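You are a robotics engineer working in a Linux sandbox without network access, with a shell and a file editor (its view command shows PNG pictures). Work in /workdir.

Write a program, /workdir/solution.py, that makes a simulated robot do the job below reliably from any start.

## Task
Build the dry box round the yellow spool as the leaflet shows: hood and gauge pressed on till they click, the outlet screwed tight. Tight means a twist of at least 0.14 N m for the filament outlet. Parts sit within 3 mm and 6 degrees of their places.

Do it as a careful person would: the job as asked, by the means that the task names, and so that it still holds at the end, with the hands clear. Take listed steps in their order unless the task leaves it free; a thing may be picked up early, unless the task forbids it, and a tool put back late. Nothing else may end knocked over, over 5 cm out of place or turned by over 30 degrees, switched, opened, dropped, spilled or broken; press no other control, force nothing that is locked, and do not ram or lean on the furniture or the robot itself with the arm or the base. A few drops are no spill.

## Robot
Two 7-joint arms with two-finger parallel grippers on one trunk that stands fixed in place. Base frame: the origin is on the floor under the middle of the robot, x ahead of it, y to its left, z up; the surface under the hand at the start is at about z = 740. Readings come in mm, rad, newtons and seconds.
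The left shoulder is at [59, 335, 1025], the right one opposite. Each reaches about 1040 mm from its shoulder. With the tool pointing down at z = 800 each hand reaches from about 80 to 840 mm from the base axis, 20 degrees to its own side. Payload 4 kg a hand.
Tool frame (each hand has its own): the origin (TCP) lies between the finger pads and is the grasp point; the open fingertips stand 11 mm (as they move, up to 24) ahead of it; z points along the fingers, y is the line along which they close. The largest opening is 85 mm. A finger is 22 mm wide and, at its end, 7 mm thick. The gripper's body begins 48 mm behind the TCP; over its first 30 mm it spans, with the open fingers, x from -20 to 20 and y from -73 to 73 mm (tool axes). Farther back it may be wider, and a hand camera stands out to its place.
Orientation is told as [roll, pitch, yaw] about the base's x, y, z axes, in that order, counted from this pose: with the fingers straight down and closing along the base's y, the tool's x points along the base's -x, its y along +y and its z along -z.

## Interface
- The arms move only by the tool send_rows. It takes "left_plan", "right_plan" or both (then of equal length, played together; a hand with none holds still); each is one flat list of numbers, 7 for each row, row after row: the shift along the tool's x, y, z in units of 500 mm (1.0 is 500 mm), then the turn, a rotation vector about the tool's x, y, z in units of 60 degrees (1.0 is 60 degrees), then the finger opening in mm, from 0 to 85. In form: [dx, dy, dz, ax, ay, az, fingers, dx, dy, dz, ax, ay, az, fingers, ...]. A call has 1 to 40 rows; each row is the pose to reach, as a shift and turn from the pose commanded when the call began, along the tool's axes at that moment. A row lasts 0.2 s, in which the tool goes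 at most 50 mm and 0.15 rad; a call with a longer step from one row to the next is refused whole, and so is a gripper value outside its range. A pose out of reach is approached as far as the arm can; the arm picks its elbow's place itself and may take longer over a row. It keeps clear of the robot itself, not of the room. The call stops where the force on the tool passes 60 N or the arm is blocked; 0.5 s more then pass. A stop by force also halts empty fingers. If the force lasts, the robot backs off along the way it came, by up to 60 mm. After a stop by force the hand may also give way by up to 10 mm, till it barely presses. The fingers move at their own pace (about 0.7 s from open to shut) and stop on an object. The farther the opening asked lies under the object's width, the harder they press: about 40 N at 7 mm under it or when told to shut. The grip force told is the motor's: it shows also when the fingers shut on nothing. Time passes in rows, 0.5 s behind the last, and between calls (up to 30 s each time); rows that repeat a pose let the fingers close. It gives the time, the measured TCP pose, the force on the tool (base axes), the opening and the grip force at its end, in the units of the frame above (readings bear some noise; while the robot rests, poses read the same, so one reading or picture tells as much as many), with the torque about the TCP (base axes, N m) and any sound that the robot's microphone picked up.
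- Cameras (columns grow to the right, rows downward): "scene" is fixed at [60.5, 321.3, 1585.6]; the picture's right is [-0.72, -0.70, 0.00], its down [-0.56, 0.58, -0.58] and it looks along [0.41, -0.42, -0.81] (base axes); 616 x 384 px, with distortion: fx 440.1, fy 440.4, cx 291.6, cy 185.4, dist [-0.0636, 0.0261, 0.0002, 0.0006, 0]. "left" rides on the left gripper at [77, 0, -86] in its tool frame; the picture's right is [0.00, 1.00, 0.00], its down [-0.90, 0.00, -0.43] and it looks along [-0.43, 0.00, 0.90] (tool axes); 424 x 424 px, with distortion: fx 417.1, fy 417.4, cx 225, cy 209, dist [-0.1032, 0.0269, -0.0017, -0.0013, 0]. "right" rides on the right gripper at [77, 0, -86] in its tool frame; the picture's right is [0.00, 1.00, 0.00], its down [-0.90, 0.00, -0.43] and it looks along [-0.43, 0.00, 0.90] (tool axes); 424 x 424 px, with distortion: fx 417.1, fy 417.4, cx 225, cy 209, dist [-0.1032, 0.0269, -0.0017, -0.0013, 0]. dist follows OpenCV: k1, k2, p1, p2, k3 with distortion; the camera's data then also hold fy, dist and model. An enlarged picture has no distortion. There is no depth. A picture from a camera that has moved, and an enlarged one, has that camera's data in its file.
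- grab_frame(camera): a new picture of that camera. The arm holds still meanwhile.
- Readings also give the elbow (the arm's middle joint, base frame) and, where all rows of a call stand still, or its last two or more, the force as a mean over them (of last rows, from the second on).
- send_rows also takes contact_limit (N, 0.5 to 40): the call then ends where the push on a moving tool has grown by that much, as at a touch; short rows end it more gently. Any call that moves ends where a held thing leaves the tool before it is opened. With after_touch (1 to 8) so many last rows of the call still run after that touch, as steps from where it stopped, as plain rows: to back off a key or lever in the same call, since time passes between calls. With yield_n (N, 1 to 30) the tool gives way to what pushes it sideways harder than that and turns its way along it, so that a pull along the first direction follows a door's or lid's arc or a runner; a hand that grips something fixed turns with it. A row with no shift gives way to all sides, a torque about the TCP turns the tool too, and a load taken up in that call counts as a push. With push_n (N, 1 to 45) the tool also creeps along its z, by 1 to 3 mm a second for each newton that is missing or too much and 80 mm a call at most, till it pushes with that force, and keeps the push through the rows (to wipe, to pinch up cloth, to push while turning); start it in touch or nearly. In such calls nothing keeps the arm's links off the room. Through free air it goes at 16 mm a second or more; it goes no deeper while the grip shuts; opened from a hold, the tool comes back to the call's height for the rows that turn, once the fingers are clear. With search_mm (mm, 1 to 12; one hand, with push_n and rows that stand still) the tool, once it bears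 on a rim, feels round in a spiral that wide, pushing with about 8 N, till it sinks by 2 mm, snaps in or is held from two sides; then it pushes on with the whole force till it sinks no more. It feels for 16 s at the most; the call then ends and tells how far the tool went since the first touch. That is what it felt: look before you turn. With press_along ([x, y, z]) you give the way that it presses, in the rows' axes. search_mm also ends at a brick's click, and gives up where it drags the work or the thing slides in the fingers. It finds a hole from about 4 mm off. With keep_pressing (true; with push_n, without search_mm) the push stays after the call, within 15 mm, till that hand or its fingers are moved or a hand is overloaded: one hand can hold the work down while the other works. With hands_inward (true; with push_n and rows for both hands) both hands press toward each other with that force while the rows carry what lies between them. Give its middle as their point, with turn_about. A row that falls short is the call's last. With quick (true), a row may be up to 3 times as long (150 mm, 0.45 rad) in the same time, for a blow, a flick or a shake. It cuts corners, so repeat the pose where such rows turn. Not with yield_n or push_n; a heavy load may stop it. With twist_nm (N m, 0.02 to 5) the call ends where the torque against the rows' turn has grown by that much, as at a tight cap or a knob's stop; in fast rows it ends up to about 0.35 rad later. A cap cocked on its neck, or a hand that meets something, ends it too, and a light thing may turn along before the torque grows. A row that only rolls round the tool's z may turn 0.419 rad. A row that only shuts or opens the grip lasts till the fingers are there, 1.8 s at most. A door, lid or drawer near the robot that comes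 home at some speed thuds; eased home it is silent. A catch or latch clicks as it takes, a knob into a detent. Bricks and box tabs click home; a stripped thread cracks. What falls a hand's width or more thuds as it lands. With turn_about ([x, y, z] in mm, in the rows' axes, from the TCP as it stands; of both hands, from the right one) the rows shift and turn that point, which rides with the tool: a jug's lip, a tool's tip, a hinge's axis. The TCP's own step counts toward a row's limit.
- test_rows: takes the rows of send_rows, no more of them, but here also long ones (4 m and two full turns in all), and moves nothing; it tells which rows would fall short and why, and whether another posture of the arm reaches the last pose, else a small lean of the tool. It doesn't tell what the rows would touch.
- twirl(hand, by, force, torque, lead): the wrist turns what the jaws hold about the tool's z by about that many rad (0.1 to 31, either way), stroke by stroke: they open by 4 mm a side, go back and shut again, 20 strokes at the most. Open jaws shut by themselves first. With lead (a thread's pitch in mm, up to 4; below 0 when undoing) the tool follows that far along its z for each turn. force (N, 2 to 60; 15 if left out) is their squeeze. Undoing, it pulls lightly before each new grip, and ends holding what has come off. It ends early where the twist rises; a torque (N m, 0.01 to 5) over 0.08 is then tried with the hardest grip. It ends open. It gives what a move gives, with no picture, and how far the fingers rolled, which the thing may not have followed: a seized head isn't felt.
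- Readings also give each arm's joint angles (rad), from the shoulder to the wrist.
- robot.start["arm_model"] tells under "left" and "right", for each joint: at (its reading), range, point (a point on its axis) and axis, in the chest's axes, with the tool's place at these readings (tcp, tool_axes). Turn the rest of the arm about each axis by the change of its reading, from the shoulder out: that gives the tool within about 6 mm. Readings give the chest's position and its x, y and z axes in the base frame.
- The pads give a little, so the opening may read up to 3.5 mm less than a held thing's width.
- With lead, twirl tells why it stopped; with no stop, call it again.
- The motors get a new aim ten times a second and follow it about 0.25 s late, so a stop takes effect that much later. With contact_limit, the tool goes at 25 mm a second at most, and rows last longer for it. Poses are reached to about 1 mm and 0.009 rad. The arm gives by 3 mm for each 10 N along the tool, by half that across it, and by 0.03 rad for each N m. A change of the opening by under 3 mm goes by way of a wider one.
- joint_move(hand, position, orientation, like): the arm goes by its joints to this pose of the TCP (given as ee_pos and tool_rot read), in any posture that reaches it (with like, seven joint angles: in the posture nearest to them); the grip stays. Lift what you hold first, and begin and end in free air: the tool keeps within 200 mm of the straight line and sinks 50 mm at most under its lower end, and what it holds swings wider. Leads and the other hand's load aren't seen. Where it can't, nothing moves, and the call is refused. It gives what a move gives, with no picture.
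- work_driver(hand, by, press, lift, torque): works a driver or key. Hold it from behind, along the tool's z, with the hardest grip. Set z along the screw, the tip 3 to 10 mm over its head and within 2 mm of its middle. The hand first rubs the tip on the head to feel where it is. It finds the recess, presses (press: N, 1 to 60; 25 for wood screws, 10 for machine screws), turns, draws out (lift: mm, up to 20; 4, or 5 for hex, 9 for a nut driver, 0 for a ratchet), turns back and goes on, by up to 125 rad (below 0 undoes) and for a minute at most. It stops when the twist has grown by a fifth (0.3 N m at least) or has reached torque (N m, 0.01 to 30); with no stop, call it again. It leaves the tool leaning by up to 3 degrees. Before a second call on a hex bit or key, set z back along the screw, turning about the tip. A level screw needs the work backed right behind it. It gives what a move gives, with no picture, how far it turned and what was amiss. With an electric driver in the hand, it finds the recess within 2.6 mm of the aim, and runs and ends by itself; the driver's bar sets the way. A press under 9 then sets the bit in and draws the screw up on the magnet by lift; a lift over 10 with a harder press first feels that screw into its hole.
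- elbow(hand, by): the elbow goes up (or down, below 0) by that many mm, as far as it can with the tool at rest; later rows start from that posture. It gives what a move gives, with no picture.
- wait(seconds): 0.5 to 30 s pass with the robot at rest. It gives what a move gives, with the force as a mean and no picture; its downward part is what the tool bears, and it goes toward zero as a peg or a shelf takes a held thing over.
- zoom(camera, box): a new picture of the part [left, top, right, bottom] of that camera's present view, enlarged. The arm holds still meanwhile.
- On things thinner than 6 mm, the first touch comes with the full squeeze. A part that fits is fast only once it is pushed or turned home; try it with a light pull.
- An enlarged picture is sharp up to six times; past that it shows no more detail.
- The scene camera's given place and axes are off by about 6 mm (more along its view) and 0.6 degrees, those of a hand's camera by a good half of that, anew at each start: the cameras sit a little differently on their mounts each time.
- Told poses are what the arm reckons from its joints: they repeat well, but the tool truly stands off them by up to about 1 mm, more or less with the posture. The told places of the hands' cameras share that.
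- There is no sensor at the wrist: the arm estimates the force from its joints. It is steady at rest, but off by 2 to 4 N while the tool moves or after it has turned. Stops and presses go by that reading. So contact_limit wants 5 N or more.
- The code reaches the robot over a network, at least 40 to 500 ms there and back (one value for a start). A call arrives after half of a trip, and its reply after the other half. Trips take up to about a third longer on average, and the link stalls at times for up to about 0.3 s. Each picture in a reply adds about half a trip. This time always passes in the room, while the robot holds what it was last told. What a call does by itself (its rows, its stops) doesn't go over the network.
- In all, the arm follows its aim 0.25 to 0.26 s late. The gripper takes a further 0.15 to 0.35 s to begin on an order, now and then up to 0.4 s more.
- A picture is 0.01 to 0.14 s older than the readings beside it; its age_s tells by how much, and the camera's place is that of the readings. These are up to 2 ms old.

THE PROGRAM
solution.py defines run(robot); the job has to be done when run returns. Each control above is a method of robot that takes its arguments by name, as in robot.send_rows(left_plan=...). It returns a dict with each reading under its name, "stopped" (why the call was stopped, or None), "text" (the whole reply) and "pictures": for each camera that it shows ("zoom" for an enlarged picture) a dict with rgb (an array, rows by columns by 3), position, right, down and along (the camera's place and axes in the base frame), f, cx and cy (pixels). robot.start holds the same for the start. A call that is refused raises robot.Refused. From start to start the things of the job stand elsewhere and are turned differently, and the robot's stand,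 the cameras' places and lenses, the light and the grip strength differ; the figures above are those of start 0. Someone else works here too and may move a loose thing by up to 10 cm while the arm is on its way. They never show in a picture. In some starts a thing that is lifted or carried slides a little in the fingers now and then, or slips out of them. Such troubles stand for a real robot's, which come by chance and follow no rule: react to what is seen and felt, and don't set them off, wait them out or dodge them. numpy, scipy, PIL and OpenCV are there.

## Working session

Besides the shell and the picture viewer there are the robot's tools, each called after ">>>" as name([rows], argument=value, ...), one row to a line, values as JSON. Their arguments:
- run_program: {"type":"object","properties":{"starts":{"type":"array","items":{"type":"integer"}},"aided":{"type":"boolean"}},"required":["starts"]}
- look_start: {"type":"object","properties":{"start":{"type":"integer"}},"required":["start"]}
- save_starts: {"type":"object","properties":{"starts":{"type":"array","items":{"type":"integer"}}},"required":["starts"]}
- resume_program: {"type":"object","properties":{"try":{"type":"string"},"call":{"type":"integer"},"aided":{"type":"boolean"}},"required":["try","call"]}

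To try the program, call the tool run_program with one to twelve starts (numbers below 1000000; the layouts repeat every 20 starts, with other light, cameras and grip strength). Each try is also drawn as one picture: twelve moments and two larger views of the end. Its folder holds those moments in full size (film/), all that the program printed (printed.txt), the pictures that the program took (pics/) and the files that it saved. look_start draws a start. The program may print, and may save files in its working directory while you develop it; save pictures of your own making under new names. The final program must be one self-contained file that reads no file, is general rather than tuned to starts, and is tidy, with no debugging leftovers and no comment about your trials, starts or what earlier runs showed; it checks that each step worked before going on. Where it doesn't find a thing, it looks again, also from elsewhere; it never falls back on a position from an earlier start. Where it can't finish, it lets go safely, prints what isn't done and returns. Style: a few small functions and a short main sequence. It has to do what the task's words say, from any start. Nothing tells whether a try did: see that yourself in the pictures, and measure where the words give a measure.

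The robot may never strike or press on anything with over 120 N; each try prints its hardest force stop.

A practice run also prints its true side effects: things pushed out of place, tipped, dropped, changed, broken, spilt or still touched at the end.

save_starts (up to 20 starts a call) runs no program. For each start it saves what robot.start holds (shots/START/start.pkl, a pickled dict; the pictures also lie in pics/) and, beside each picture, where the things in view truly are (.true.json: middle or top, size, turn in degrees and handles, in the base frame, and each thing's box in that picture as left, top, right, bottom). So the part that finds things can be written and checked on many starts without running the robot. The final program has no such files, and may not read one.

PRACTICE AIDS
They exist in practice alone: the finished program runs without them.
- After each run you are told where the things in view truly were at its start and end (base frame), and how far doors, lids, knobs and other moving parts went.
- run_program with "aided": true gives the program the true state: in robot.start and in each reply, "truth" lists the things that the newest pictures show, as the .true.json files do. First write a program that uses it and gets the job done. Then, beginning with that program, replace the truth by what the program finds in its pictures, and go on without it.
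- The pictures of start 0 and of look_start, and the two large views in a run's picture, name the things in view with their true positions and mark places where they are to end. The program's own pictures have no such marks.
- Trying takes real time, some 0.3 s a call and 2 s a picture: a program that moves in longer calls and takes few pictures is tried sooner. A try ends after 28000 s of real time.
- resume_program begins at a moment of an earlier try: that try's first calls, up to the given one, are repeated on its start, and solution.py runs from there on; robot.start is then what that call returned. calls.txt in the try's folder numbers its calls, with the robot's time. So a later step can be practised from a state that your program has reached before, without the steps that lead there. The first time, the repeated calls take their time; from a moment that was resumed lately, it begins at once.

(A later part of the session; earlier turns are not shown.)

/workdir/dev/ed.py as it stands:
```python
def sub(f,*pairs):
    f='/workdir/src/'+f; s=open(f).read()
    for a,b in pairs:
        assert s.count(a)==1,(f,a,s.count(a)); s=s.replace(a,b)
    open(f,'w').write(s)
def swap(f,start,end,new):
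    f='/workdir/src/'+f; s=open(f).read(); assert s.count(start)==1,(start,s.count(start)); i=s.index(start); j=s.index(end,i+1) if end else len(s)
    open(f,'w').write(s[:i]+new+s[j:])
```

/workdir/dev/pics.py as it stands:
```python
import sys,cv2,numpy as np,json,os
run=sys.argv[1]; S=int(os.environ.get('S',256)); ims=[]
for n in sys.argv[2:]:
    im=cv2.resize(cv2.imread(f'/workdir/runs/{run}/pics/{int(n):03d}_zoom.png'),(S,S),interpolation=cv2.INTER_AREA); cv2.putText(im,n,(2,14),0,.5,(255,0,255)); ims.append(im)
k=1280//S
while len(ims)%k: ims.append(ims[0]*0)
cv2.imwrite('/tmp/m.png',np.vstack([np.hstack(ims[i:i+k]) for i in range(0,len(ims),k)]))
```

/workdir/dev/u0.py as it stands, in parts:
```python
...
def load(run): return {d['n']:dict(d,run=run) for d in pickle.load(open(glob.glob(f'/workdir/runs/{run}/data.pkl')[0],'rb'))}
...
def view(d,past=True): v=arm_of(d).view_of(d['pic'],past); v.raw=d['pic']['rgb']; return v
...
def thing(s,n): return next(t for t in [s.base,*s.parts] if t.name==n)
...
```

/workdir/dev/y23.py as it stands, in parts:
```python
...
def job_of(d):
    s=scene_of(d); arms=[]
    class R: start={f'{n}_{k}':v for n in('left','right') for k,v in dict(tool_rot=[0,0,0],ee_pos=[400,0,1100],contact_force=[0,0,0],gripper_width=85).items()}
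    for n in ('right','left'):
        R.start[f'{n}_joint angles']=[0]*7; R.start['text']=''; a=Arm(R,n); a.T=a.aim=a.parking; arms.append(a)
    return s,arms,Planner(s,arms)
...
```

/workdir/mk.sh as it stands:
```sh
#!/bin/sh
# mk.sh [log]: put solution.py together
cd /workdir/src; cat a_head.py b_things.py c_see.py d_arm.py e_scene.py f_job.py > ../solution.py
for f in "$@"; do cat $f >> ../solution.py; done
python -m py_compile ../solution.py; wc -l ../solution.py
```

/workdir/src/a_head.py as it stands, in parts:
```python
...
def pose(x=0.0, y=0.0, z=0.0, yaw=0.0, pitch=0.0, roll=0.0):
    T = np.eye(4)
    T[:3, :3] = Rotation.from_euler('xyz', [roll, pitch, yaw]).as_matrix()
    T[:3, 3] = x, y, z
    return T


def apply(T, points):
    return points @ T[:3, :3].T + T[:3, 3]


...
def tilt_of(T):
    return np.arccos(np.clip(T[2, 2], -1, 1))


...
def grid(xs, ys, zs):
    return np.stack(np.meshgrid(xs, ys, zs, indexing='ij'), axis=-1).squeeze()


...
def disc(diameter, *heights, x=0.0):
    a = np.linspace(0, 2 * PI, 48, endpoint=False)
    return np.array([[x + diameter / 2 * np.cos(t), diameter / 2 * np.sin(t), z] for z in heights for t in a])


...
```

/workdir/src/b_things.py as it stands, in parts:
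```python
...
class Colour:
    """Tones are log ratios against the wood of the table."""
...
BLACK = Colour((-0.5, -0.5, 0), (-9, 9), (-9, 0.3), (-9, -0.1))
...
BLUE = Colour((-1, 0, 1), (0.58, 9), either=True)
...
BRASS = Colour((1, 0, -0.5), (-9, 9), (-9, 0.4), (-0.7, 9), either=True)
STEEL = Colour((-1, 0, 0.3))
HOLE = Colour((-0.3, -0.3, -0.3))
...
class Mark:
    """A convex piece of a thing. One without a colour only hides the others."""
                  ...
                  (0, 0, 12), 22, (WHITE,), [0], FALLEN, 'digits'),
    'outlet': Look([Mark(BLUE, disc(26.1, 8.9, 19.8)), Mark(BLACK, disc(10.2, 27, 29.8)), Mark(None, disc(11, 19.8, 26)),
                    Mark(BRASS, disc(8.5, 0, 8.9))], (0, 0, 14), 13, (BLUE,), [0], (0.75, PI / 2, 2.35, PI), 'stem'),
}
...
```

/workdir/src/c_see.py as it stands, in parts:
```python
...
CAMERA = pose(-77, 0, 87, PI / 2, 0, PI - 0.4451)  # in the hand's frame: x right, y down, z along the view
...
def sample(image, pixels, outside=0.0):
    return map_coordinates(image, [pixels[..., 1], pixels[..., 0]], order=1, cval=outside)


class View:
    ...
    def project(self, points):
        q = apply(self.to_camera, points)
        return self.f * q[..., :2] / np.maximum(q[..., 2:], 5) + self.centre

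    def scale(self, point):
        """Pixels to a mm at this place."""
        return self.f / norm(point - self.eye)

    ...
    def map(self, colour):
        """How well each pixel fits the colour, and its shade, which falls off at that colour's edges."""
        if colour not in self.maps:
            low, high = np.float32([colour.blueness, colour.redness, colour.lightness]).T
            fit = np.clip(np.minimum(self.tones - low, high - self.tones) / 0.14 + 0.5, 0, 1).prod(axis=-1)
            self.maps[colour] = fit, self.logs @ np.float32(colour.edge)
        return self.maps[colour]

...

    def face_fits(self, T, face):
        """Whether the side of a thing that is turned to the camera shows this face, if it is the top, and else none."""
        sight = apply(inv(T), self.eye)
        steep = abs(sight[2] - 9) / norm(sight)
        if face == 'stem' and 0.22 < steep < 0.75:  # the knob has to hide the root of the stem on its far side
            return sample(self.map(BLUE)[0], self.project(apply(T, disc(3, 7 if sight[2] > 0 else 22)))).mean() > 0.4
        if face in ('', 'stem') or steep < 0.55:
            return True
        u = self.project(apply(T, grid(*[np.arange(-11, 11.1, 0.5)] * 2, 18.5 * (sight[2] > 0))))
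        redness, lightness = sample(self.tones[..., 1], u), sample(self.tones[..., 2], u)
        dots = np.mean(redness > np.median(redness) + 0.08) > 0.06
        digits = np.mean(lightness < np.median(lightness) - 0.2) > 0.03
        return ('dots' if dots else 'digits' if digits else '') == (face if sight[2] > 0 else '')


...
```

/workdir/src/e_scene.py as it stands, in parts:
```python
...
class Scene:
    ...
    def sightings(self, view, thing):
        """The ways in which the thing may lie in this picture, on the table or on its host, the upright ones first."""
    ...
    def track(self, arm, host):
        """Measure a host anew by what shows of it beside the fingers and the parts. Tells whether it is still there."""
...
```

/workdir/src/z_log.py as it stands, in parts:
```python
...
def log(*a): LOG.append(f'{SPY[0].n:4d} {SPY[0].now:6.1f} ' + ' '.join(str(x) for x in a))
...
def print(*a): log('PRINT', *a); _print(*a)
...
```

View /tmp/m.png

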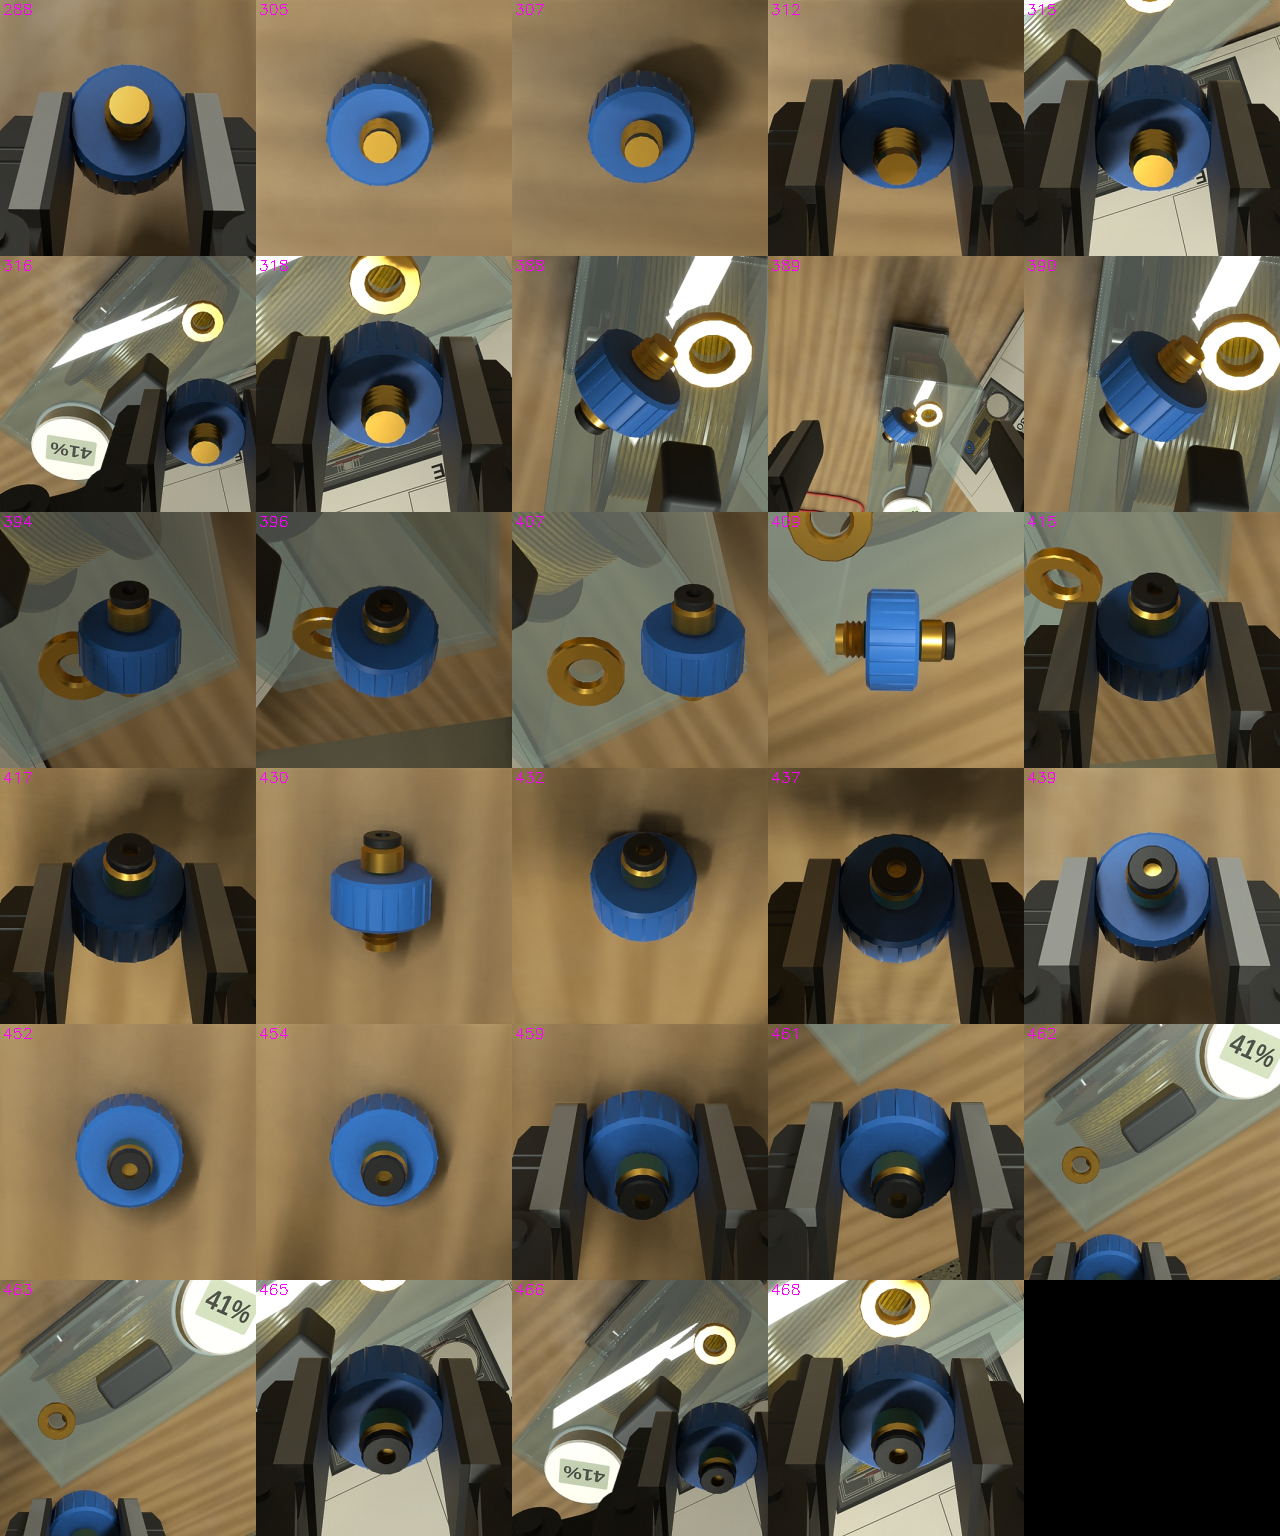

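```bash
cd /workdir; python dev/pics.py 051_start103 248 269 271 272 273 276 277 278 280 285; sed -n '225,270p' runs/051_start103/calls.txt | awk '{printf "%s %s %s;",$1,$2,substr($4,1,1)}'; for n in 269 271 272 273 276 277 278 280 285; do python -c "
import json;d=json.load(open('runs/051_start103/pics/${n}_zoom.json'));print($n,{k:d[k] for k in ('position','along','f')})"; done
```

```text
225 338.4 s;226 339.8 s;227 340.8 s;228 342.0 s;229 343.4 s;230 344.9 s;231 352.8 s;232 357.2 s;233 357.3 z;234 359.1 s;235 359.1 z;236 359.6 z;237 360.1 z;238 366.3 s;239 366.4 z;240 367.2 z;241 367.8 z;242 373.6 s;243 373.7 z;244 378.5 s;245 380.3 s;246 381.7 s;247 383.1 s;248 383.1 z;249 388.4 s;250 388.5 z;251 390.4 s;252 391.4 s;253 392.8 s;254 394.2 s;255 395.6 s;256 397.0 s;257 398.4 s;258 399.4 s;259 400.8 s;260 402.4 s;261 403.9 s;262 406.4 s;263 410.4 j;264 419.2 s;265 420.6 s;266 420.7 z;267 422.5 s;268 422.6 z;269 424.7 s;270 426.5 s;269 {'position': [532.2, 262.5, 1087.2], 'along': [-0.3716, 0.2121, -0.9038], 'f': 2287.7}
271 {'position': [506.9, 276.3, 923.8], 'along': [-0.3731, 0.2172, -0.902], 'f': 1228.8}
272 {'position': [506.9, 276.3, 924.0], 'along': [-0.3726, 0.2171, -0.9022], 'f': 395.0}
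273 {'position': [507.0, 276.3, 924.1], 'along': [-0.3724, 0.217, -0.9023], 'f': 1388.9}
276 {'position': [471.2, 298.3, 1087.2], 'along': [-0.379, 0.208, -0.9017], 'f': 2200.0}
277 {'position': [471.3, 298.3, 1087.0], 'along': [-0.3793, 0.2079, -0.9016], 'f': 395.0}
278 {'position': [471.3, 298.3, 1087.1], 'along': [-0.3792, 0.2079, -0.9016], 'f': 2227.6}
280 {'position': [517.5, 276.7, 852.8], 'along': [-0.7685, 0.3958, -0.5028], 'f': 1246.1}
285 {'position': [486.0, 294.4, 816.4], 'along': [-0.7715, 0.3874, -0.5047], 'f': 953.8}
```

View /tmp/m.png

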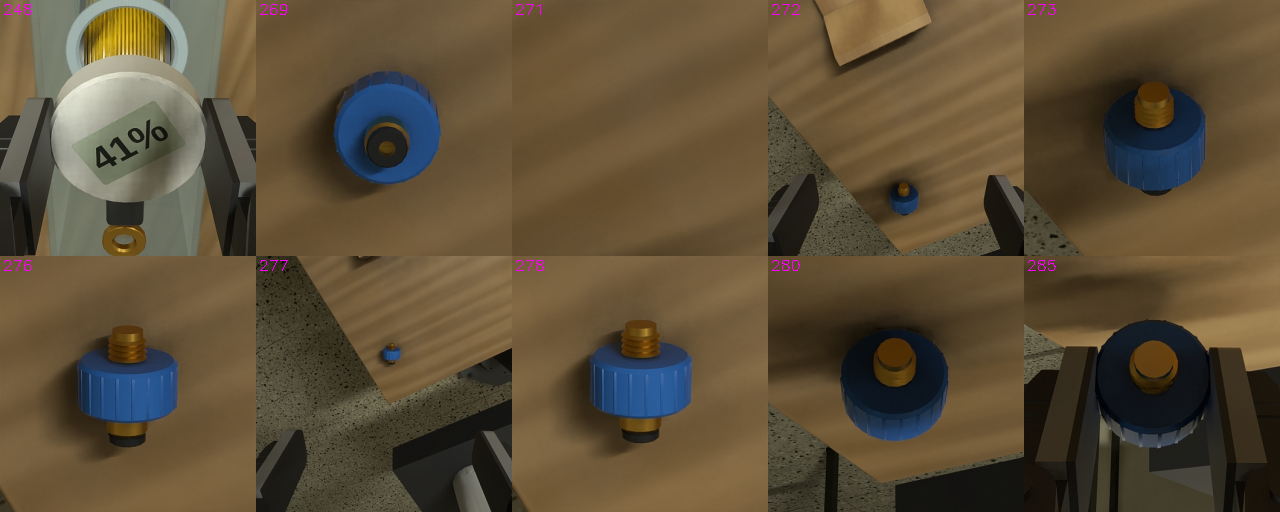

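```bash
cd /workdir/dev; cat > y34.py <<'E'
from y23 import *
import json
def from_pic(run,n,wood,things=()):
    j=json.load(open(f'/workdir/runs/{run}/pics/{n:03d}_zoom.json')); rgb=cv2.imread(f'/workdir/runs/{run}/pics/{n:03d}_zoom.png')[...,::-1]
    C=np.eye(4); C[:3,:3]=np.transpose([j[k] for k in('right','down','along')]); C[:3,3]=j['position']
    return dict(run=run,n=n,T=C@inv(CAMERA),mount=CAMERA,wood=wood,width=85,grip=np.eye(4),load=None,pic=dict(j,rgb=rgb),things=list(things),truth=[])
if __name__=='__main__':
  S=pickle.load(open('/tmp/outlets.pkl','rb'))
  im=cv2.imread('/workdir/runs/051_start103/pics/023_zoom.png')[...,::-1].reshape(-1,3).astype(float); 
  im=cv2.imread('/workdir/runs/051_start103/pics/430_zoom.png')[:80,:,::-1].reshape(-1,3); wood=np.median(im,axis=0); print(wood)
  for n,tilt in ((269,0),(273,90),(276,90),(278,90),(280,90),(305,180),(307,180),(430,90),(432,90),(452,0)):
    d=from_pic('051_start103',n,wood,[('outlet',pose(400,300,740),None)]); d['truth']=[dict(name='filament outlet',tilt=tilt,centre=None)]; S.append(d)
  pickle.dump(S,open('/tmp/outlets2.pkl','wb'))
  for d in S:
    t=[t for t in d['truth'] if t['name']=='filament outlet']
    if not t: continue
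    t=t[0]; s,arms,P=job_of(d); o=thing(s,'outlet')
    if o.T is None: o.T=pose(400,0,740)
    if o.seat is not None: continue
    v=view(d); c=sorted(s.sightings(v,o),key=first,reverse=True)
    for sc,T in c[:4 if d['run'][:3]=='051' else 1]:
        if sc>.5:
            sight=apply(inv(T),v.eye); steep=(sight[2]-14)/norm(sight); u=v.project(apply(T,disc(7,28.5 if steep>0 else 1.5)))
            print(d['run'],d['n'],t['tilt'],'sc %.2f tilt %3.0f steep %5.2f'%(sc,np.degrees(tilt_of(T)),steep),'scale %.1f'%v.scale(T[:3,3]),'collet' if steep>0 else 'STUB  ',np.array([np.median(sample(v.tones[...,k],u)) for k in range(3)]),v.face_fits(T,'stem'),T[:3,2])
E
python y34.py
```

```text
[154. 128.  88.]
036_start8 401 90 sc 0.74 tilt  80 steep -0.01 scale 6.6 STUB   [-1.07  0.14 -0.2 ] True [-0.83 -0.52  0.17]
036_start8 405 90 sc 0.80 tilt  90 steep  0.58 scale 3.5 collet [-0.13  0.06 -2.04] True [-0.88 -0.47  0.  ]
036_start8 408 90 sc 0.80 tilt  89 steep  0.59 scale 3.6 collet [-0.23  0.06 -1.84] True [-0.87 -0.49  0.02]
036_start8 411 90 sc 0.82 tilt  90 steep  0.58 scale 3.5 collet [-0.18  0.07 -1.89] True [-0.88 -0.48  0.  ]
036_start8 414 90 sc 0.82 tilt  90 steep  0.57 scale 3.5 collet [-0.03  0.06 -1.89] True [-0.87 -0.49  0.  ]
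036_start8 417 90 sc 0.82 tilt  90 steep  0.58 scale 3.5 collet [-0.18  0.09 -1.9 ] True [-0.88 -0.48  0.  ]
036_start8 420 90 sc 0.83 tilt  90 steep  0.57 scale 3.5 collet [-0.09  0.06 -1.79] True [-0.87 -0.49  0.  ]
038_start27 253 90 sc 0.67 tilt  90 steep  0.12 scale 5.9 collet [-0.93  0.16 -0.42] True [0.77 0.64 0.  ]
038_start27 255 90 sc 0.79 tilt  50 steep  0.38 scale 6.2 collet [-0.19  0.03 -0.71] False [-0.6  -0.47  0.65]
038_start27 257 90 sc 0.80 tilt  50 steep  0.38 scale 6.3 collet [-0.17  0.02 -0.61] False [-0.56 -0.52  0.64]
038_start27 259 90 sc 0.85 tilt  90 steep -0.13 scale 6.5 STUB   [-1.15  0.21 -0.44] True [-0.76 -0.66 -0.  ]
038_start32 265 42 sc 0.98 tilt  41 steep  0.53 scale 6.5 collet [ 0.54 -0.23 -1.25] True [-0.55  0.35  0.76]
038_start32 267 42 sc 0.95 tilt  41 steep  0.42 scale 6.1 collet [ 0.53 -0.22 -1.15] True [-0.55  0.35  0.76]
045_start55 225 42 sc 0.99 tilt  43 steep  0.76 scale 5.8 collet [ 0.47 -0.19 -1.18] True [-0.37 -0.57  0.73]
045_start55 227 42 sc 0.96 tilt  41 steep  0.54 scale 6.2 collet [ 0.35 -0.11 -1.21] True [-0.35 -0.55  0.76]
045_start55 229 42 sc 0.97 tilt  43 steep  0.83 scale 6.1 collet [ 0.45 -0.18 -1.18] True [-0.37 -0.57  0.73]
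046_start60 33 0 sc 0.81 tilt   0 steep  0.92 scale 4.1 collet [ 0.54 -0.21 -0.44] True [0. 0. 1.]
046_start61 34 0 sc 0.98 tilt   0 steep  0.97 scale 4.6 collet [ 0.49 -0.2  -0.56] True [-0. -0.  1.]
046_start62 34 0 sc 0.87 tilt   0 steep  0.93 scale 4.5 collet [ 0.51 -0.2  -0.52] True [-0.  0.  1.]
046_start64 35 0 sc 0.75 tilt   0 steep  0.91 scale 4.3 collet [ 0.51 -0.19 -0.14] True [ 0. -0.  1.]
046_start65 41 0 sc 0.85 tilt   0 steep  0.85 scale 3.8 collet [ 0.52 -0.19 -0.22] True [0. 0. 1.]
046_start66 48 0 sc 0.66 tilt   0 steep  0.92 scale 4.4 collet [ 0.49 -0.2  -0.68] True [-0. -0.  1.]
046_start69 34 0 sc 0.86 tilt   0 steep  0.87 scale 4.1 collet [ 0.51 -0.2  -0.36] True [-0.  0.  1.]
046_start70 34 0 sc 0.92 tilt   0 steep  0.91 scale 4.4 collet [ 0.5 -0.2 -0.7] True [-0. -0.  1.]
046_start72 32 0 sc 0.88 tilt   0 steep  0.86 scale 4.0 collet [ 0.49 -0.19 -0.45] True [0. 0. 1.]
046_start73 34 0 sc 0.92 tilt   0 steep  0.97 scale 4.6 collet [ 0.48 -0.18 -0.7 ] True [-0. -0.  1.]
047_start74 45 0 sc 0.81 tilt   0 steep  0.85 scale 3.9 collet [ 0.47 -0.16 -0.22] True [ 0. -0.  1.]
047_start74 260 0 sc 0.75 tilt 166 steep -1.04 scale 6.9 STUB   [ 0.47 -0.16 -0.42] True [ 0.14 -0.2  -0.97]
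047_start74 262 0 sc 0.77 tilt   0 steep  0.85 scale 6.1 collet [ 0.47 -0.17 -0.23] True [-0.  0.  1.]
047_start75 33 0 sc 0.90 tilt   0 steep  0.83 scale 3.9 collet [ 0.5  -0.2  -0.39] True [-0.  0.  1.]
047_start75 224 0 sc 0.90 tilt   0 steep  0.92 scale 6.3 collet [ 0.49 -0.2  -0.76] True [-0. -0.  1.]
047_start75 226 0 sc 0.91 tilt   0 steep  0.86 scale 6.2 collet [ 0.49 -0.19 -0.91] True [0. 0. 1.]
047_start76 34 0 sc 0.84 tilt   0 steep  0.90 scale 3.9 collet [ 0.47 -0.18 -0.66] True [0. 0. 1.]
047_start76 224 0 sc 0.95 tilt   0 steep  0.92 scale 6.3 collet [ 0.47 -0.18 -0.6 ] True [-0. -0.  1.]
047_start76 226 0 sc 0.98 tilt   0 steep  0.85 scale 6.1 collet [ 0.39 -0.15 -1.15] True [-0. -0.  1.]
047_start77 34 0 sc 0.96 tilt   0 steep  0.84 scale 4.0 collet [ 0.48 -0.19 -0.7 ] True [-0.  0.  1.]
047_start77 280 0 sc 0.76 tilt   0 steep  0.92 scale 6.3 collet [ 0.5  -0.18 -0.38] True [-0.  0.  1.]
047_start77 282 0 sc 0.78 tilt   0 steep  0.85 scale 6.2 collet [ 0.5  -0.19 -0.26] True [ 0. -0.  1.]
047_start78 34 0 sc 0.92 tilt   0 steep  0.84 scale 3.9 collet [ 0.5  -0.19 -0.51] True [-0.  0.  1.]
047_start78 241 0 sc 0.91 tilt   0 steep  0.91 scale 6.3 collet [ 0.53 -0.21 -1.08] True [ 0. -0.  1.]
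047_start78 243 0 sc 0.98 tilt   0 steep  0.71 scale 6.2 collet [ 0.41 -0.17 -1.58] True [ 0. -0.  1.]
047_start78 263 0 sc 0.95 tilt   0 steep  0.92 scale 6.4 collet [ 0.52 -0.2  -0.82] True [ 0. -0.  1.]
047_start79 37 0 sc 0.74 tilt   0 steep  0.84 scale 3.9 collet [ 0.49 -0.18 -0.1 ] True [-0. -0.  1.]
047_start79 227 0 sc 0.95 tilt   0 steep  0.91 scale 6.3 collet [ 0.5  -0.19 -0.99] True [ 0. -0.  1.]
047_start79 229 0 sc 0.98 tilt   0 steep  0.85 scale 6.2 collet [ 0.48 -0.18 -1.25] True [ 0. -0.  1.]
047_start80 33 0 sc 0.72 tilt   0 steep  0.92 scale 4.1 collet [ 0.47 -0.17 -0.55] True [0. 0. 1.]
047_start80 244 0 sc 0.75 tilt   0 steep  0.92 scale 6.4 collet [ 0.48 -0.18 -0.35] True [0. 0. 1.]
047_start80 246 0 sc 0.78 tilt   0 steep  0.85 scale 6.2 collet [ 0.49 -0.18 -0.29] True [0. 0. 1.]
047_start81 34 0 sc 0.98 tilt   0 steep  0.97 scale 4.5 collet [ 0.47 -0.18 -0.5 ] True [-0.  0.  1.]
047_start81 243 0 sc 0.81 tilt   0 steep  0.92 scale 6.3 collet [ 0.47 -0.18 -0.59] True [-0. -0.  1.]
047_start81 245 0 sc 0.93 tilt   0 steep  0.85 scale 6.2 collet [ 0.44 -0.16 -1.01] True [-0. -0.  1.]
047_start82 34 0 sc 0.81 tilt   0 steep  0.93 scale 4.5 collet [ 0.49 -0.19 -0.43] True [-0.  0.  1.]
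047_start82 277 0 sc 0.89 tilt   0 steep  0.91 scale 6.4 collet [ 0.49 -0.19 -0.68] True [-0. -0.  1.]
047_start82 279 0 sc 0.99 tilt   0 steep  0.70 scale 6.2 collet [ 0.46 -0.17 -1.04] True [-0.  0.  1.]
047_start82 299 0 sc 0.86 tilt   0 steep  0.92 scale 6.3 collet [ 0.52 -0.2  -0.53] True [-0.  0.  1.]
047_start83 37 0 sc 0.91 tilt   0 steep  0.92 scale 4.4 collet [ 0.43 -0.17 -0.95] True [-0. -0.  1.]
047_start83 273 0 sc 0.87 tilt   0 steep  0.92 scale 6.3 collet [ 0.43 -0.18 -1.1 ] True [ 0. -0.  1.]
047_start83 275 0 sc 0.89 tilt   0 steep  0.85 scale 6.2 collet [ 0.43 -0.17 -1.12] True [ 0. -0.  1.]
047_start84 36 0 sc 0.74 tilt   0 steep  0.90 scale 4.3 collet [ 0.49 -0.19 -0.24] True [-0. -0.  1.]
047_start84 230 0 sc 0.95 tilt   0 steep  0.91 scale 6.3 collet [ 0.51 -0.2  -0.89] True [-0. -0.  1.]
047_start84 232 0 sc 0.98 tilt   0 steep  0.84 scale 6.1 collet [ 0.46 -0.19 -1.31] True [-0. -0.  1.]
047_start85 41 0 sc 0.78 tilt   0 steep  0.85 scale 3.8 collet [ 0.49 -0.18 -0.22] True [ 0. -0.  1.]
050_start65 399 90 sc 0.81 tilt  94 steep -0.33 scale 5.8 STUB   [-0.82  0.15 -0.33] True [-0.06  1.   -0.06]
050_start65 401 90 sc 0.82 tilt  48 steep  0.39 scale 6.2 collet [-0.08  0.04 -1.2 ] False [-0.1   0.74  0.66]
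050_start65 405 90 sc 0.71 tilt  90 steep  0.25 scale 3.3 collet [ 0.35 -0.12 -0.93] True [-0.14  0.99  0.  ]
050_start65 408 90 sc 0.90 tilt  85 steep  0.06 scale 3.4 collet [ 0.33 -0.1  -1.09] True [-0.18  0.98  0.09]
050_start65 411 90 sc 0.85 tilt  49 steep  0.39 scale 6.1 collet [-0.08  0.01 -1.05] False [-0.09  0.75  0.66]
050_start65 415 90 sc 0.72 tilt  90 steep  0.24 scale 3.3 collet [ 0.26 -0.08 -1.07] True [-0.14  0.99  0.  ]
050_start65 418 90 sc 0.77 tilt  90 steep  0.24 scale 3.3 collet [ 0.06 -0.02 -0.9 ] True [-0.12  0.99 -0.  ]
050_start97 286 90 sc 0.77 tilt  86 steep  0.36 scale 4.0 collet [-0.94  0.23 -0.65] True [-0.97  0.21  0.07]
050_start97 289 90 sc 0.78 tilt  56 steep  0.36 scale 4.0 collet [-0.38  0.05 -0.71] False [ 0.69 -0.46  0.56]
050_start97 292 90 sc 0.78 tilt  56 steep  0.35 scale 4.1 collet [-0.21  0.04 -0.7 ] False [ 0.7  -0.45  0.56]
050_start97 295 90 sc 0.77 tilt  86 steep  0.36 scale 4.0 collet [-0.94  0.23 -0.67] True [-0.97  0.22  0.07]
050_start97 298 90 sc 0.75 tilt  55 steep  0.36 scale 4.0 collet [-0.24  0.07 -0.8 ] False [ 0.69 -0.44  0.57]
050_start97 301 90 sc 0.75 tilt  56 steep  0.36 scale 4.0 collet [-0.38  0.05 -0.79] False [ 0.69 -0.45  0.57]
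051_start103 269 0 sc 0.88 tilt   0 steep  0.91 scale 6.3 collet [ 0.43 -0.17 -1.31] True [-0.  0.  1.]
051_start103 269 0 sc 0.73 tilt  43 steep  0.64 scale 6.3 collet [ 1.74 -0.87 -0.51] True [-0.44 -0.52  0.73]
051_start103 269 0 sc 0.71 tilt 174 steep -0.95 scale 6.8 STUB   [ 0.44 -0.17 -1.31] True [ 0.08 -0.05 -1.  ]
051_start103 269 0 sc 0.69 tilt 135 steep -0.92 scale 6.8 STUB   [ 1.73 -0.86 -0.5 ] True [-0.57  0.42 -0.7 ]
051_start103 273 90 sc 0.90 tilt  90 steep  0.65 scale 5.8 collet [-1.84  0.33 -0.95] True [ 0.88 -0.48  0.  ]
051_start103 273 90 sc 0.87 tilt   0 steep  0.70 scale 5.7 collet [ 1.56 -0.78 -0.82] False [-0.  0.  1.]
051_start103 273 90 sc 0.76 tilt  38 steep  0.74 scale 5.8 collet [ 1.6  -0.78 -0.69] True [-0.02 -0.61  0.79]
051_start103 273 90 sc 0.60 tilt 180 steep -0.77 scale 6.3 STUB   [ 1.61 -0.81 -0.8 ] False [-0.  0. -1.]
051_start103 276 90 sc 0.68 tilt  90 steep  0.32 scale 6.1 collet [-1.07  0.25 -0.81] True [ 0.88 -0.47  0.  ]
051_start103 276 90 sc 0.55 tilt 135 steep -0.44 scale 6.4 STUB   [-0.98  0.14 -0.55] False [ 0.64 -0.3  -0.7 ]
051_start103 276 90 sc 0.54 tilt  58 steep  0.69 scale 6.1 collet [ 1.12 -0.39 -0.89] True [0.84 0.16 0.53]
051_start103 278 90 sc 0.71 tilt  50 steep  0.36 scale 6.3 collet [-0.44  0.11 -1.28] False [-0.67  0.37  0.64]
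051_start103 278 90 sc 0.69 tilt  90 steep  0.32 scale 6.2 collet [-1.04  0.25 -0.75] True [ 0.89 -0.46  0.  ]
051_start103 278 90 sc 0.54 tilt 135 steep -0.44 scale 6.4 STUB   [-0.97  0.14 -0.5 ] False [ 0.65 -0.29 -0.7 ]
051_start103 280 90 sc 0.92 tilt  94 steep  0.77 scale 6.2 collet [-1.92  0.32 -0.95] True [ 0.87 -0.48 -0.08]
051_start103 280 90 sc 0.64 tilt  54 steep  0.90 scale 5.9 collet [ 1.29 -0.6  -1.63] True [ 0.8  -0.13  0.59]
051_start103 280 90 sc 0.60 tilt  86 steep  0.65 scale 6.0 collet [ 1.25 -0.57 -1.65] True [ 0.34 -0.94  0.07]
051_start103 305 180 sc 0.93 tilt 180 steep -0.99 scale 6.9 STUB   [-0.62  0.05  0.34] True [ 0. -0. -1.]
051_start103 305 180 sc 0.79 tilt   0 steep  0.92 scale 6.4 collet [-0.63  0.05  0.35] True [-0.  0.  1.]
051_start103 305 180 sc 0.72 tilt  43 steep  0.62 scale 6.4 collet [ 1.52 -0.7  -0.05] True [0.19 0.65 0.73]
051_start103 307 180 sc 0.96 tilt 179 steep -0.99 scale 7.2 STUB   [-0.66  0.06  0.08] True [ 0.02  0.   -1.  ]
051_start103 307 180 sc 0.81 tilt  43 steep  0.66 scale 6.2 collet [ 1.61 -0.78 -0.37] True [-0.1   0.67  0.73]
051_start103 307 180 sc 0.70 tilt 135 steep -0.84 scale 7.0 STUB   [ 1.52 -0.7  -0.18] True [ 0.32  0.64 -0.7 ]
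051_start103 307 180 sc 0.60 tilt  90 steep  0.40 scale 6.3 collet [ 0.95 -0.38 -1.  ] False [-1.    0.06 -0.  ]
051_start103 430 90 sc 0.58 tilt  90 steep -0.31 scale 6.3 STUB   [ 0.28 -0.11 -1.  ] True [-0.02  1.   -0.  ]
051_start103 430 90 sc 0.56 tilt  43 steep  0.48 scale 6.1 collet [-1.12  0.23 -0.88] False [-0.07  0.68  0.73]
051_start103 432 90 sc 0.94 tilt  90 steep  0.80 scale 6.1 collet [-0.01 -0.02 -1.79] True [-0.03 -1.    0.01]
051_start103 432 90 sc 0.94 tilt  90 steep  0.79 scale 6.1 collet [-0.01 -0.02 -1.79] True [-0.03 -1.    0.  ]
051_start103 432 90 sc 0.82 tilt  49 steep  0.76 scale 6.2 collet [ 1.59 -0.78 -0.4 ] True [ 0.51 -0.56  0.66]
051_start103 432 90 sc 0.81 tilt  22 steep  0.76 scale 6.2 collet [ 1.67 -0.82 -0.17] True [-0.1  -0.37  0.93]
051_start103 452 0 sc 0.92 tilt   0 steep  0.92 scale 6.4 collet [ 0.5  -0.2  -0.83] True [-0. -0.  1.]
051_start103 452 0 sc 0.79 tilt 180 steep -0.99 scale 6.9 STUB   [ 0.5  -0.19 -0.83] True [ 0.  0. -1.]
051_start103 452 0 sc 0.70 tilt 135 steep -0.92 scale 6.8 STUB   [ 1.65 -0.81 -0.11] True [-0.04  0.71 -0.7 ]
051_start103 452 0 sc 0.64 tilt  43 steep  0.62 scale 6.4 collet [ 1.69 -0.84 -0.1 ] True [0.65 0.21 0.73]
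```

```bash
cd /workdir/dev; python - <<'E'
from ed import *
sub('b_things.py',("STEEL = Colour","THREAD = Colour((1, 0, -1), (-9, -0.42))\nCOLLET = Colour((-0.5, -0.5, 0), (-0.42, 0.85), (-9, 0.3), (-9, 0.1))\nSTEEL = Colour"),
("Mark(BLACK, disc(10.2, 27, 29.8))","Mark(COLLET, disc(10.2, 27, 29.8))"),("Mark(BRASS, disc(8.5, 0, 8.9))","Mark(THREAD, disc(8.5, 0, 8.9))"))
swap('c_see.py',"    def face_fits(self, T, face):","        u = self.project(apply(T, grid(*[np.arange(-11",'''    def shows(self, colour, points):
        return sample(self.map(colour)[0], self.project(points)).mean() > 0.4

    def face_fits(self, T, face):
        """Whether the side of a thing that is turned to the camera shows this face, if it is the top, and else none."""
        sight = apply(inv(T), self.eye)
        steep = abs(sight[2] - 12) / norm(sight)
        if face == 'collet':  # seen aslant, its knob also hides the root of the far stem
            colour, tip, root = (COLLET, 28.5, 7) if sight[2] > 12 else (THREAD, 1.5, 22)
            return self.shows(colour, apply(T, disc(7, tip))) and (not 0.22 < steep < 0.75 or self.shows(BLUE, apply(T, disc(3, root))))
        if not face or steep < 0.55:
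            return True
''')
sub('b_things.py',("'stem'","'collet'"))
E
cat > y35.py <<'E'
from y23 import *
S=pickle.load(open('/tmp/outlets2.pkl','rb')); up=[]
for d in S[int(sys.argv[1])::2]:
    t=[t for t in d['truth'] if t['name']=='filament outlet']
    if not t: continue
    t=t[0]; s,arms,P=job_of(d); o=thing(s,'outlet')
    if o.T is None: o.T=pose(400,0,740)
    if o.seat is not None: continue
    v=view(d); c=sorted([x for x in s.sightings(v,o) if v.face_fits(x[1],'collet')],key=first,reverse=True)
    if t['tilt']<15 and c and tilt_of(c[0][1])<.1: up.append(c[0][0]); continue
    print(d['run'],d['n'],t['tilt'],t.get('yaw'),' | '.join('sc %.2f tilt %3.0f %s'%(sc,np.degrees(tilt_of(T)),T[:2,2]) for sc,T in c[:3]))
print('upright',np.sort(up))
E
(python y35.py 0 > /tmp/a.txt 2>&1 &) ; python y35.py 1 > /tmp/b.txt 2>&1; sleep 4; cat /tmp/a.txt /tmp/b.txt | sort
```

```text
036_start8 401 90 -61.0 sc 0.75 tilt  80 [-0.84 -0.51] | sc 0.48 tilt 135 [-0.7  -0.15] | sc 0.35 tilt  43 [0.4  0.55]
036_start8 405 90 -61.0 sc 0.74 tilt  90 [-0.88 -0.47] | sc 0.39 tilt  46 [0.61 0.39]
036_start8 408 90 -61.0 sc 0.74 tilt  89 [-0.87 -0.49] | sc 0.45 tilt  47 [0.61 0.4 ]
036_start8 411 90 -61.0 sc 0.73 tilt  89 [-0.88 -0.48]
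036_start8 414 90 -61.0 sc 0.75 tilt  90 [-0.87 -0.49] | sc 0.51 tilt 132 [0.71 0.2 ] | sc 0.47 tilt  47 [0.54 0.5 ]
036_start8 417 90 -61.0 sc 0.74 tilt  90 [-0.88 -0.48] | sc 0.40 tilt  46 [0.41 0.59]
036_start8 420 90 -61.0 sc 0.74 tilt  90 [-0.88 -0.48]
038_start27 251 90 130.0 
038_start27 253 90 130.0 sc 0.84 tilt  90 [-0.76 -0.65] | sc 0.46 tilt  43 [0.56 0.38] | sc 0.45 tilt 132 [-0.67 -0.32]
038_start27 255 90 130.0 sc 0.78 tilt  93 [-0.76 -0.65] | sc 0.52 tilt 135 [-0.52 -0.48]
038_start27 257 90 130.0 sc 0.76 tilt  94 [-0.77 -0.64] | sc 0.53 tilt 135 [-0.55 -0.45]
038_start27 259 90 130.0 sc 0.84 tilt  90 [-0.76 -0.65] | sc 0.50 tilt  43 [0.44 0.52] | sc 0.41 tilt 135 [-0.59 -0.4 ]
038_start32 265 42 -167.0 sc 0.98 tilt  41 [-0.55  0.35] | sc 0.79 tilt  30 [-0.44  0.23]
038_start32 267 42 -167.0 sc 0.96 tilt  43 [-0.57  0.37] | sc 0.69 tilt  15 [-0.2   0.17] | sc 0.48 tilt 180 [0. 0.]
045_start55 223 42 67.0 
045_start55 225 42 69.0 sc 0.99 tilt  42 [-0.35 -0.56] | sc 0.39 tilt  90 [-0.36 -0.93]
045_start55 227 42 69.0 sc 0.98 tilt  41 [-0.35 -0.55] | sc 0.57 tilt   0 [-0. -0.]
045_start55 229 42 69.0 sc 0.96 tilt  43 [-0.37 -0.57]
046_start66 49 0 -57.0 sc 0.40 tilt  43 [-0.32 -0.6 ] | sc 0.35 tilt  48 [-0.34  0.66] | sc 0.30 tilt  90 [0.03 1.  ]
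050_start65 399 90 -174.0 sc 0.80 tilt  94 [-0.06  1.  ] | sc 0.53 tilt 127 [0.3  0.74] | sc 0.30 tilt 157 [0.24 0.3 ]
050_start65 401 90 -174.0 sc 0.86 tilt  94 [-0.1   0.99] | sc 0.48 tilt 118 [0.07 0.88] | sc 0.37 tilt   0 [-0. -0.]
050_start65 405 90 -174.0 sc 0.71 tilt  90 [-0.12  0.99] | sc 0.39 tilt  45 [-0.13  0.69] | sc 0.33 tilt 135 [ 0.47 -0.53]
050_start65 408 90 -174.0 sc 0.82 tilt  85 [-0.18  0.98] | sc 0.41 tilt 133 [0.6  0.41] | sc 0.38 tilt  43 [-0.2   0.65]
050_start65 411 90 -174.0 sc 0.85 tilt  94 [-0.1   0.99] | sc 0.48 tilt 120 [0.07 0.86] | sc 0.31 tilt 180 [0. 0.]
050_start65 415 90 -174.0 sc 0.71 tilt  90 [-0.12  0.99] | sc 0.36 tilt  44 [-0.13  0.68] | sc 0.34 tilt 121 [ 0.53 -0.67]
050_start65 418 90 -174.0 sc 0.69 tilt  90 [-0.15  0.99] | sc 0.43 tilt  45 [-0.12  0.69] | sc 0.32 tilt 135 [ 0.48 -0.52]
050_start97 283 90 75.0 
050_start97 286 90 75.0 sc 0.82 tilt  90 [ 0.97 -0.25] | sc 0.53 tilt 125 [0.82 0.04] | sc 0.47 tilt  46 [-0.58  0.43]
050_start97 289 90 75.0 sc 0.81 tilt  90 [ 0.97 -0.26] | sc 0.45 tilt  45 [-0.57  0.42]
050_start97 292 90 75.0 sc 0.81 tilt  90 [ 0.97 -0.26] | sc 0.43 tilt  43 [-0.54  0.41]
050_start97 295 90 75.0 sc 0.82 tilt  93 [ 0.97 -0.23] | sc 0.47 tilt  48 [-0.56  0.48] | sc 0.43 tilt 135 [0.7  0.13]
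050_start97 298 90 75.0 sc 0.81 tilt  93 [ 0.97 -0.23] | sc 0.47 tilt  45 [-0.57  0.42]
050_start97 301 90 75.0 sc 0.81 tilt  90 [ 0.97 -0.25] | sc 0.46 tilt  45 [-0.57  0.43]
051_start103 273 90 None sc 0.95 tilt  90 [-0.88  0.48]
051_start103 276 90 None sc 0.84 tilt  93 [-0.88  0.48] | sc 0.52 tilt 135 [-0.64  0.3 ] | sc 0.35 tilt 167 [-0.2  0.1]
051_start103 278 90 None sc 0.85 tilt  93 [-0.87  0.48] | sc 0.52 tilt 135 [-0.62  0.35] | sc 0.34 tilt 168 [-0.17  0.13]
051_start103 280 90 None sc 0.77 tilt  78 [-0.85  0.48]
051_start103 305 180 None sc 0.91 tilt 180 [ 0. -0.]
051_start103 307 180 None sc 0.95 tilt 179 [ 0.02 -0.  ]
051_start103 430 90 None sc 0.97 tilt  87 [-0.02 -1.  ] | sc 0.43 tilt 155 [ 0.03 -0.41]
051_start103 432 90 None sc 0.94 tilt  90 [-0.03 -1.  ] | sc 0.94 tilt  90 [-0.03 -1.  ]
upright [0.66 0.74 0.75 0.76 0.76 0.77 0.79 0.81 0.84 0.86 0.86 0.87 0.88 0.88 0.89 0.9  0.92 0.93 0.98 0.98 0.98 0.98 0.98 0.98]
upright [0.72 0.74 0.78 0.78 0.78 0.81 0.81 0.81 0.85 0.87 0.89 0.9  0.91 0.91 0.91 0.92 0.92 0.92 0.95 0.95 0.95 0.95 0.96 0.99]
```

```bash
cd /workdir/dev; python - <<'E'
from ed import *
sub('b_things.py',("COLLET = Colour((-0.5, -0.5, 0), (-0.42, 0.85), (-9, 0.3), (-9, 0.1))","COLLET = Colour((-0.5, -0.5, 0), (-0.42, 0.85))"))
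E
(python y35.py 0 > /tmp/a.txt 2>&1 &) ; python y35.py 1 > /tmp/b.txt 2>&1; sleep 4; cat /tmp/a.txt /tmp/b.txt | sort | cut -c1-100 | awk 'NR%4==0 || /upright/'; cd ../runs; grep -h -B6 -A8 "missed it" 047_*/log.txt 050_*/log.txt | cut -c1-170 | grep "PICK\|missed\|examine" | head -60
```

```text
036_start8 411 90 -61.0 sc 0.73 tilt  89 [-0.88 -0.48]
038_start27 251 90 130.0 
038_start27 259 90 130.0 sc 0.84 tilt  90 [-0.76 -0.65] | sc 0.50 tilt  43 [0.44 0.52] | sc 0.41 til
045_start55 225 42 69.0 sc 0.99 tilt  42 [-0.35 -0.56] | sc 0.39 tilt  90 [-0.36 -0.93]
050_start65 399 90 -174.0 sc 0.80 tilt  94 [-0.06  1.  ] | sc 0.53 tilt 127 [0.3  0.74] | sc 0.32 ti
050_start65 411 90 -174.0 sc 0.85 tilt  94 [-0.1   0.99] | sc 0.48 tilt 120 [0.07 0.86] | sc 0.31 ti
050_start97 286 90 75.0 sc 0.82 tilt  90 [ 0.97 -0.25] | sc 0.53 tilt 125 [0.82 0.04] | sc 0.47 tilt
050_start97 298 90 75.0 sc 0.81 tilt  93 [ 0.97 -0.23] | sc 0.47 tilt  45 [-0.57  0.42]
051_start103 278 90 None sc 0.85 tilt  93 [-0.87  0.48] | sc 0.52 tilt 135 [-0.62  0.35] | sc 0.34 t
051_start103 430 90 None sc 0.97 tilt  87 [-0.02 -1.  ] | sc 0.43 tilt 155 [ 0.03 -0.41]
upright [0.66 0.74 0.75 0.76 0.76 0.77 0.79 0.81 0.84 0.86 0.86 0.87 0.88 0.88 0.89 0.9  0.92 0.93 0
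upright [0.72 0.74 0.78 0.78 0.78 0.81 0.81 0.81 0.85 0.87 0.89 0.9  0.91 0.91 0.91 0.92 0.92 0.92 0
  43   64.5    examine spool 0.53 [519 186 817] yaw 174 tilt 0 ERR [-1.3 -0.5 -0. ] -0.6 truetilt 90
  46   73.2    examine hood 0.92 [ 521 -279  840] yaw -74 tilt 0 ERR [-1.2 -1.  -0. ] -0.1 truetilt 0
  48   78.2    examine pod 0.98 [ 366 -282  749] yaw 0 tilt 0 ERR [-1.  -0.1  0. ]  truetilt 0
  50   80.5    examine pod 0.99 [ 366 -282  749] yaw -0 tilt 0 ERR [-0.8  0.4  0. ]  truetilt 0
  50   80.5 PICK pod right [ 366. -282.  770.] twist 5.6 lean 0.0 cost 3 True
  53   87.0 PRINT Trouble with the pod: the fingers missed it
  59   94.6    examine pod 0.00 none
  61   94.6    examine pod 0.99 [ 410 -234  749] yaw -0 tilt 0 ERR [-0.1 -0.2  0. ]  truetilt 0
  65  116.1    examine pod 0.99 [ 410 -234  749] yaw -2 tilt 0 ERR [ 0.3 -0.3  0. ]  truetilt 0
  67  120.6    examine pod 0.99 [ 411 -234  749] yaw -2 tilt 0 ERR [0.7 0.1 0. ]  truetilt 0
  67  120.6 PICK pod left [ 405. -234.  771.] twist 0.99 lean 0.3 cost 160 False
 196  374.0    examine gauge 0.98 [ 352 -173  749] yaw 4 tilt 0 ERR [-0.6  0.3  0.5]  truetilt 0
 198  376.4    examine gauge 0.93 [ 353 -173  749] yaw 3 tilt 0 ERR [-0.4  0.3  0.5]  truetilt 0
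 198  376.4 PICK gauge right [ 353. -173.  771.] twist 4.54 lean 0.0 cost 0 True
 201  383.3 PRINT Trouble with the gauge: the fingers missed it
 207  391.5    examine gauge 0.00 none
 209  391.5    examine gauge 0.93 [ 441 -186  749] yaw -2 tilt 0 ERR [-0.   0.4  0.5]  truetilt 0
 211  397.4    examine gauge 0.94 [ 441 -185  749] yaw 1 tilt 0 ERR [0.2 0.7 0.5]  truetilt 0
 213  399.8    examine gauge 0.87 [ 441 -186  749] yaw 3 tilt 0 ERR [0.1 0.4 0.5]  truetilt 0
 213  399.8 PICK gauge right [ 441. -186.  771.] twist 4.93 lean 0.0 cost 1 True
  55  112.4    examine hood 0.45 [ 640 -318  840] yaw 113 tilt 0 ERR [ 0.2  1.7 -0. ] -0.8 truetilt 0
  60  126.2    examine hood 0.71 [ 640 -320  840] yaw 114 tilt 0 ERR [-0.2  0.3  0. ] 0.4 truetilt 0
  62  135.6    examine pod 0.98 [450  35 749] yaw -1 tilt 0 ERR [-0.7 -0.6  0. ]  truetilt 0
  64  138.2    examine pod 0.99 [451  35 749] yaw -1 tilt 0 ERR [-0.3 -1.2 -0. ]  truetilt 0
  64  138.2 PICK pod right [451.  35. 770.] twist 1.32 lean 0.0 cost 2 True
  67  145.4 PRINT Trouble with the pod: the fingers missed it
  73  153.9    examine pod 0.00 none
  75  153.9    examine pod 0.96 [419 -35 749] yaw 40 tilt 2 ERR [-0.2  0.2 -0.2]  truetilt 0
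  77  158.7    examine pod 0.98 [419 -35 749] yaw 39 tilt 2 ERR [-0.2  0.3 -0.2]  truetilt 0
  79  161.4    examine pod 0.98 [419 -35 749] yaw 36 tilt 2 ERR [-0.2  0.2 -0.2]  truetilt 0
  79  161.4 PICK pod right [418. -35. 770.] twist 1.24 lean 0.03 cost 5 True
 108  169.7    examine roller 0.96 [318 287 753] yaw 148 tilt 0 ERR [-0.4 -0.5 -0. ] 0.4 truetilt 90
 110  171.6    examine roller 0.99 [318 288 753] yaw 148 tilt 0 ERR [-0.2 -0.4 -0. ] 0.5 truetilt 90
 110  171.6 PICK roller right [316. 284. 772.] twist 4.56 lean 0.22 cost 35 True
 113  177.0 PRINT Trouble with the roller: the fingers missed it
 119  184.2    examine roller 0.00 none
 121  184.2    examine roller 0.98 [393 208 753] yaw 149 tilt 0 ERR [-0.3 -0.6  0. ] 0.2 truetilt 90
 125  200.4    examine roller 0.99 [393 209 753] yaw 149 tilt 0 ERR [-0.4 -0.4  0. ] 0.2 truetilt 90
 127  202.1    examine roller 0.98 [393 209 753] yaw 149 tilt 0 ERR [-0.4 -0.1  0. ] 0.1 truetilt 90
 127  202.1 PICK roller left [393. 209. 772.] twist 2.95 lean 0.0 cost 3 True
  37   54.7    examine spool 0.78 [612 245 817] yaw 133 tilt 0 ERR [-0.9 -0.7 -0. ] 0.6 truetilt 90
  43   71.0    examine hood 0.76 [ 638 -293  840] yaw 16 tilt 0 ERR [ 1.5 -0.5 -0. ] -0.1 truetilt 0
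  46   84.9    examine pod 0.99 [ 466 -138  749] yaw 3 tilt 0 ERR [-0.4  0.2  0. ]  truetilt 0
  48   86.8    examine pod 0.99 [ 465 -138  749] yaw 3 tilt 0 ERR [-0.6 -0.3 -0. ]  truetilt 0
  48   86.8 PICK pod left [ 465. -138.  770.] twist 1.18 lean 0.0 cost 0 True
  51   92.8 PRINT Trouble with the pod: the fingers missed it
  57  100.3    examine pod 0.00 none
  59  100.3    examine pod 0.99 [509 -83 749] yaw 2 tilt 0 ERR [-0.9  0.2  0. ]  truetilt 0
  61  104.4    examine pod 0.99 [509 -83 749] yaw 0 tilt 0 ERR [-1.   0.1  0. ]  truetilt 0
  63  106.3    examine pod 0.99 [509 -83 749] yaw -1 tilt 0 ERR [-0.8 -0.3  0. ]  truetilt 0
  63  106.3 PICK pod left [509. -83. 770.] twist 1.26 lean 0.0 cost 0 True
```

```bash
cd /workdir; ./mk.sh z_log.py; cat > dev/sum.sh <<'E'
#!/bin/sh
# sum.sh RUN: troubles and odd things of a logged batch
for d in /workdir/runs/$1_start*; do echo "== ${d##*/} $(tail -1 $d/printed.txt)"; grep -E "PRINT|thud|pop|crack|SITS.*False|PICK.*False|LOWER.*False|track.*False|Traceback|stopped" $d/log.txt | grep -v "is built\|held thing left the tool; \|as asked" | cut -c1-170; done
E
chmod +x dev/sum.sh
```

```text
1346 ../solution.py
```

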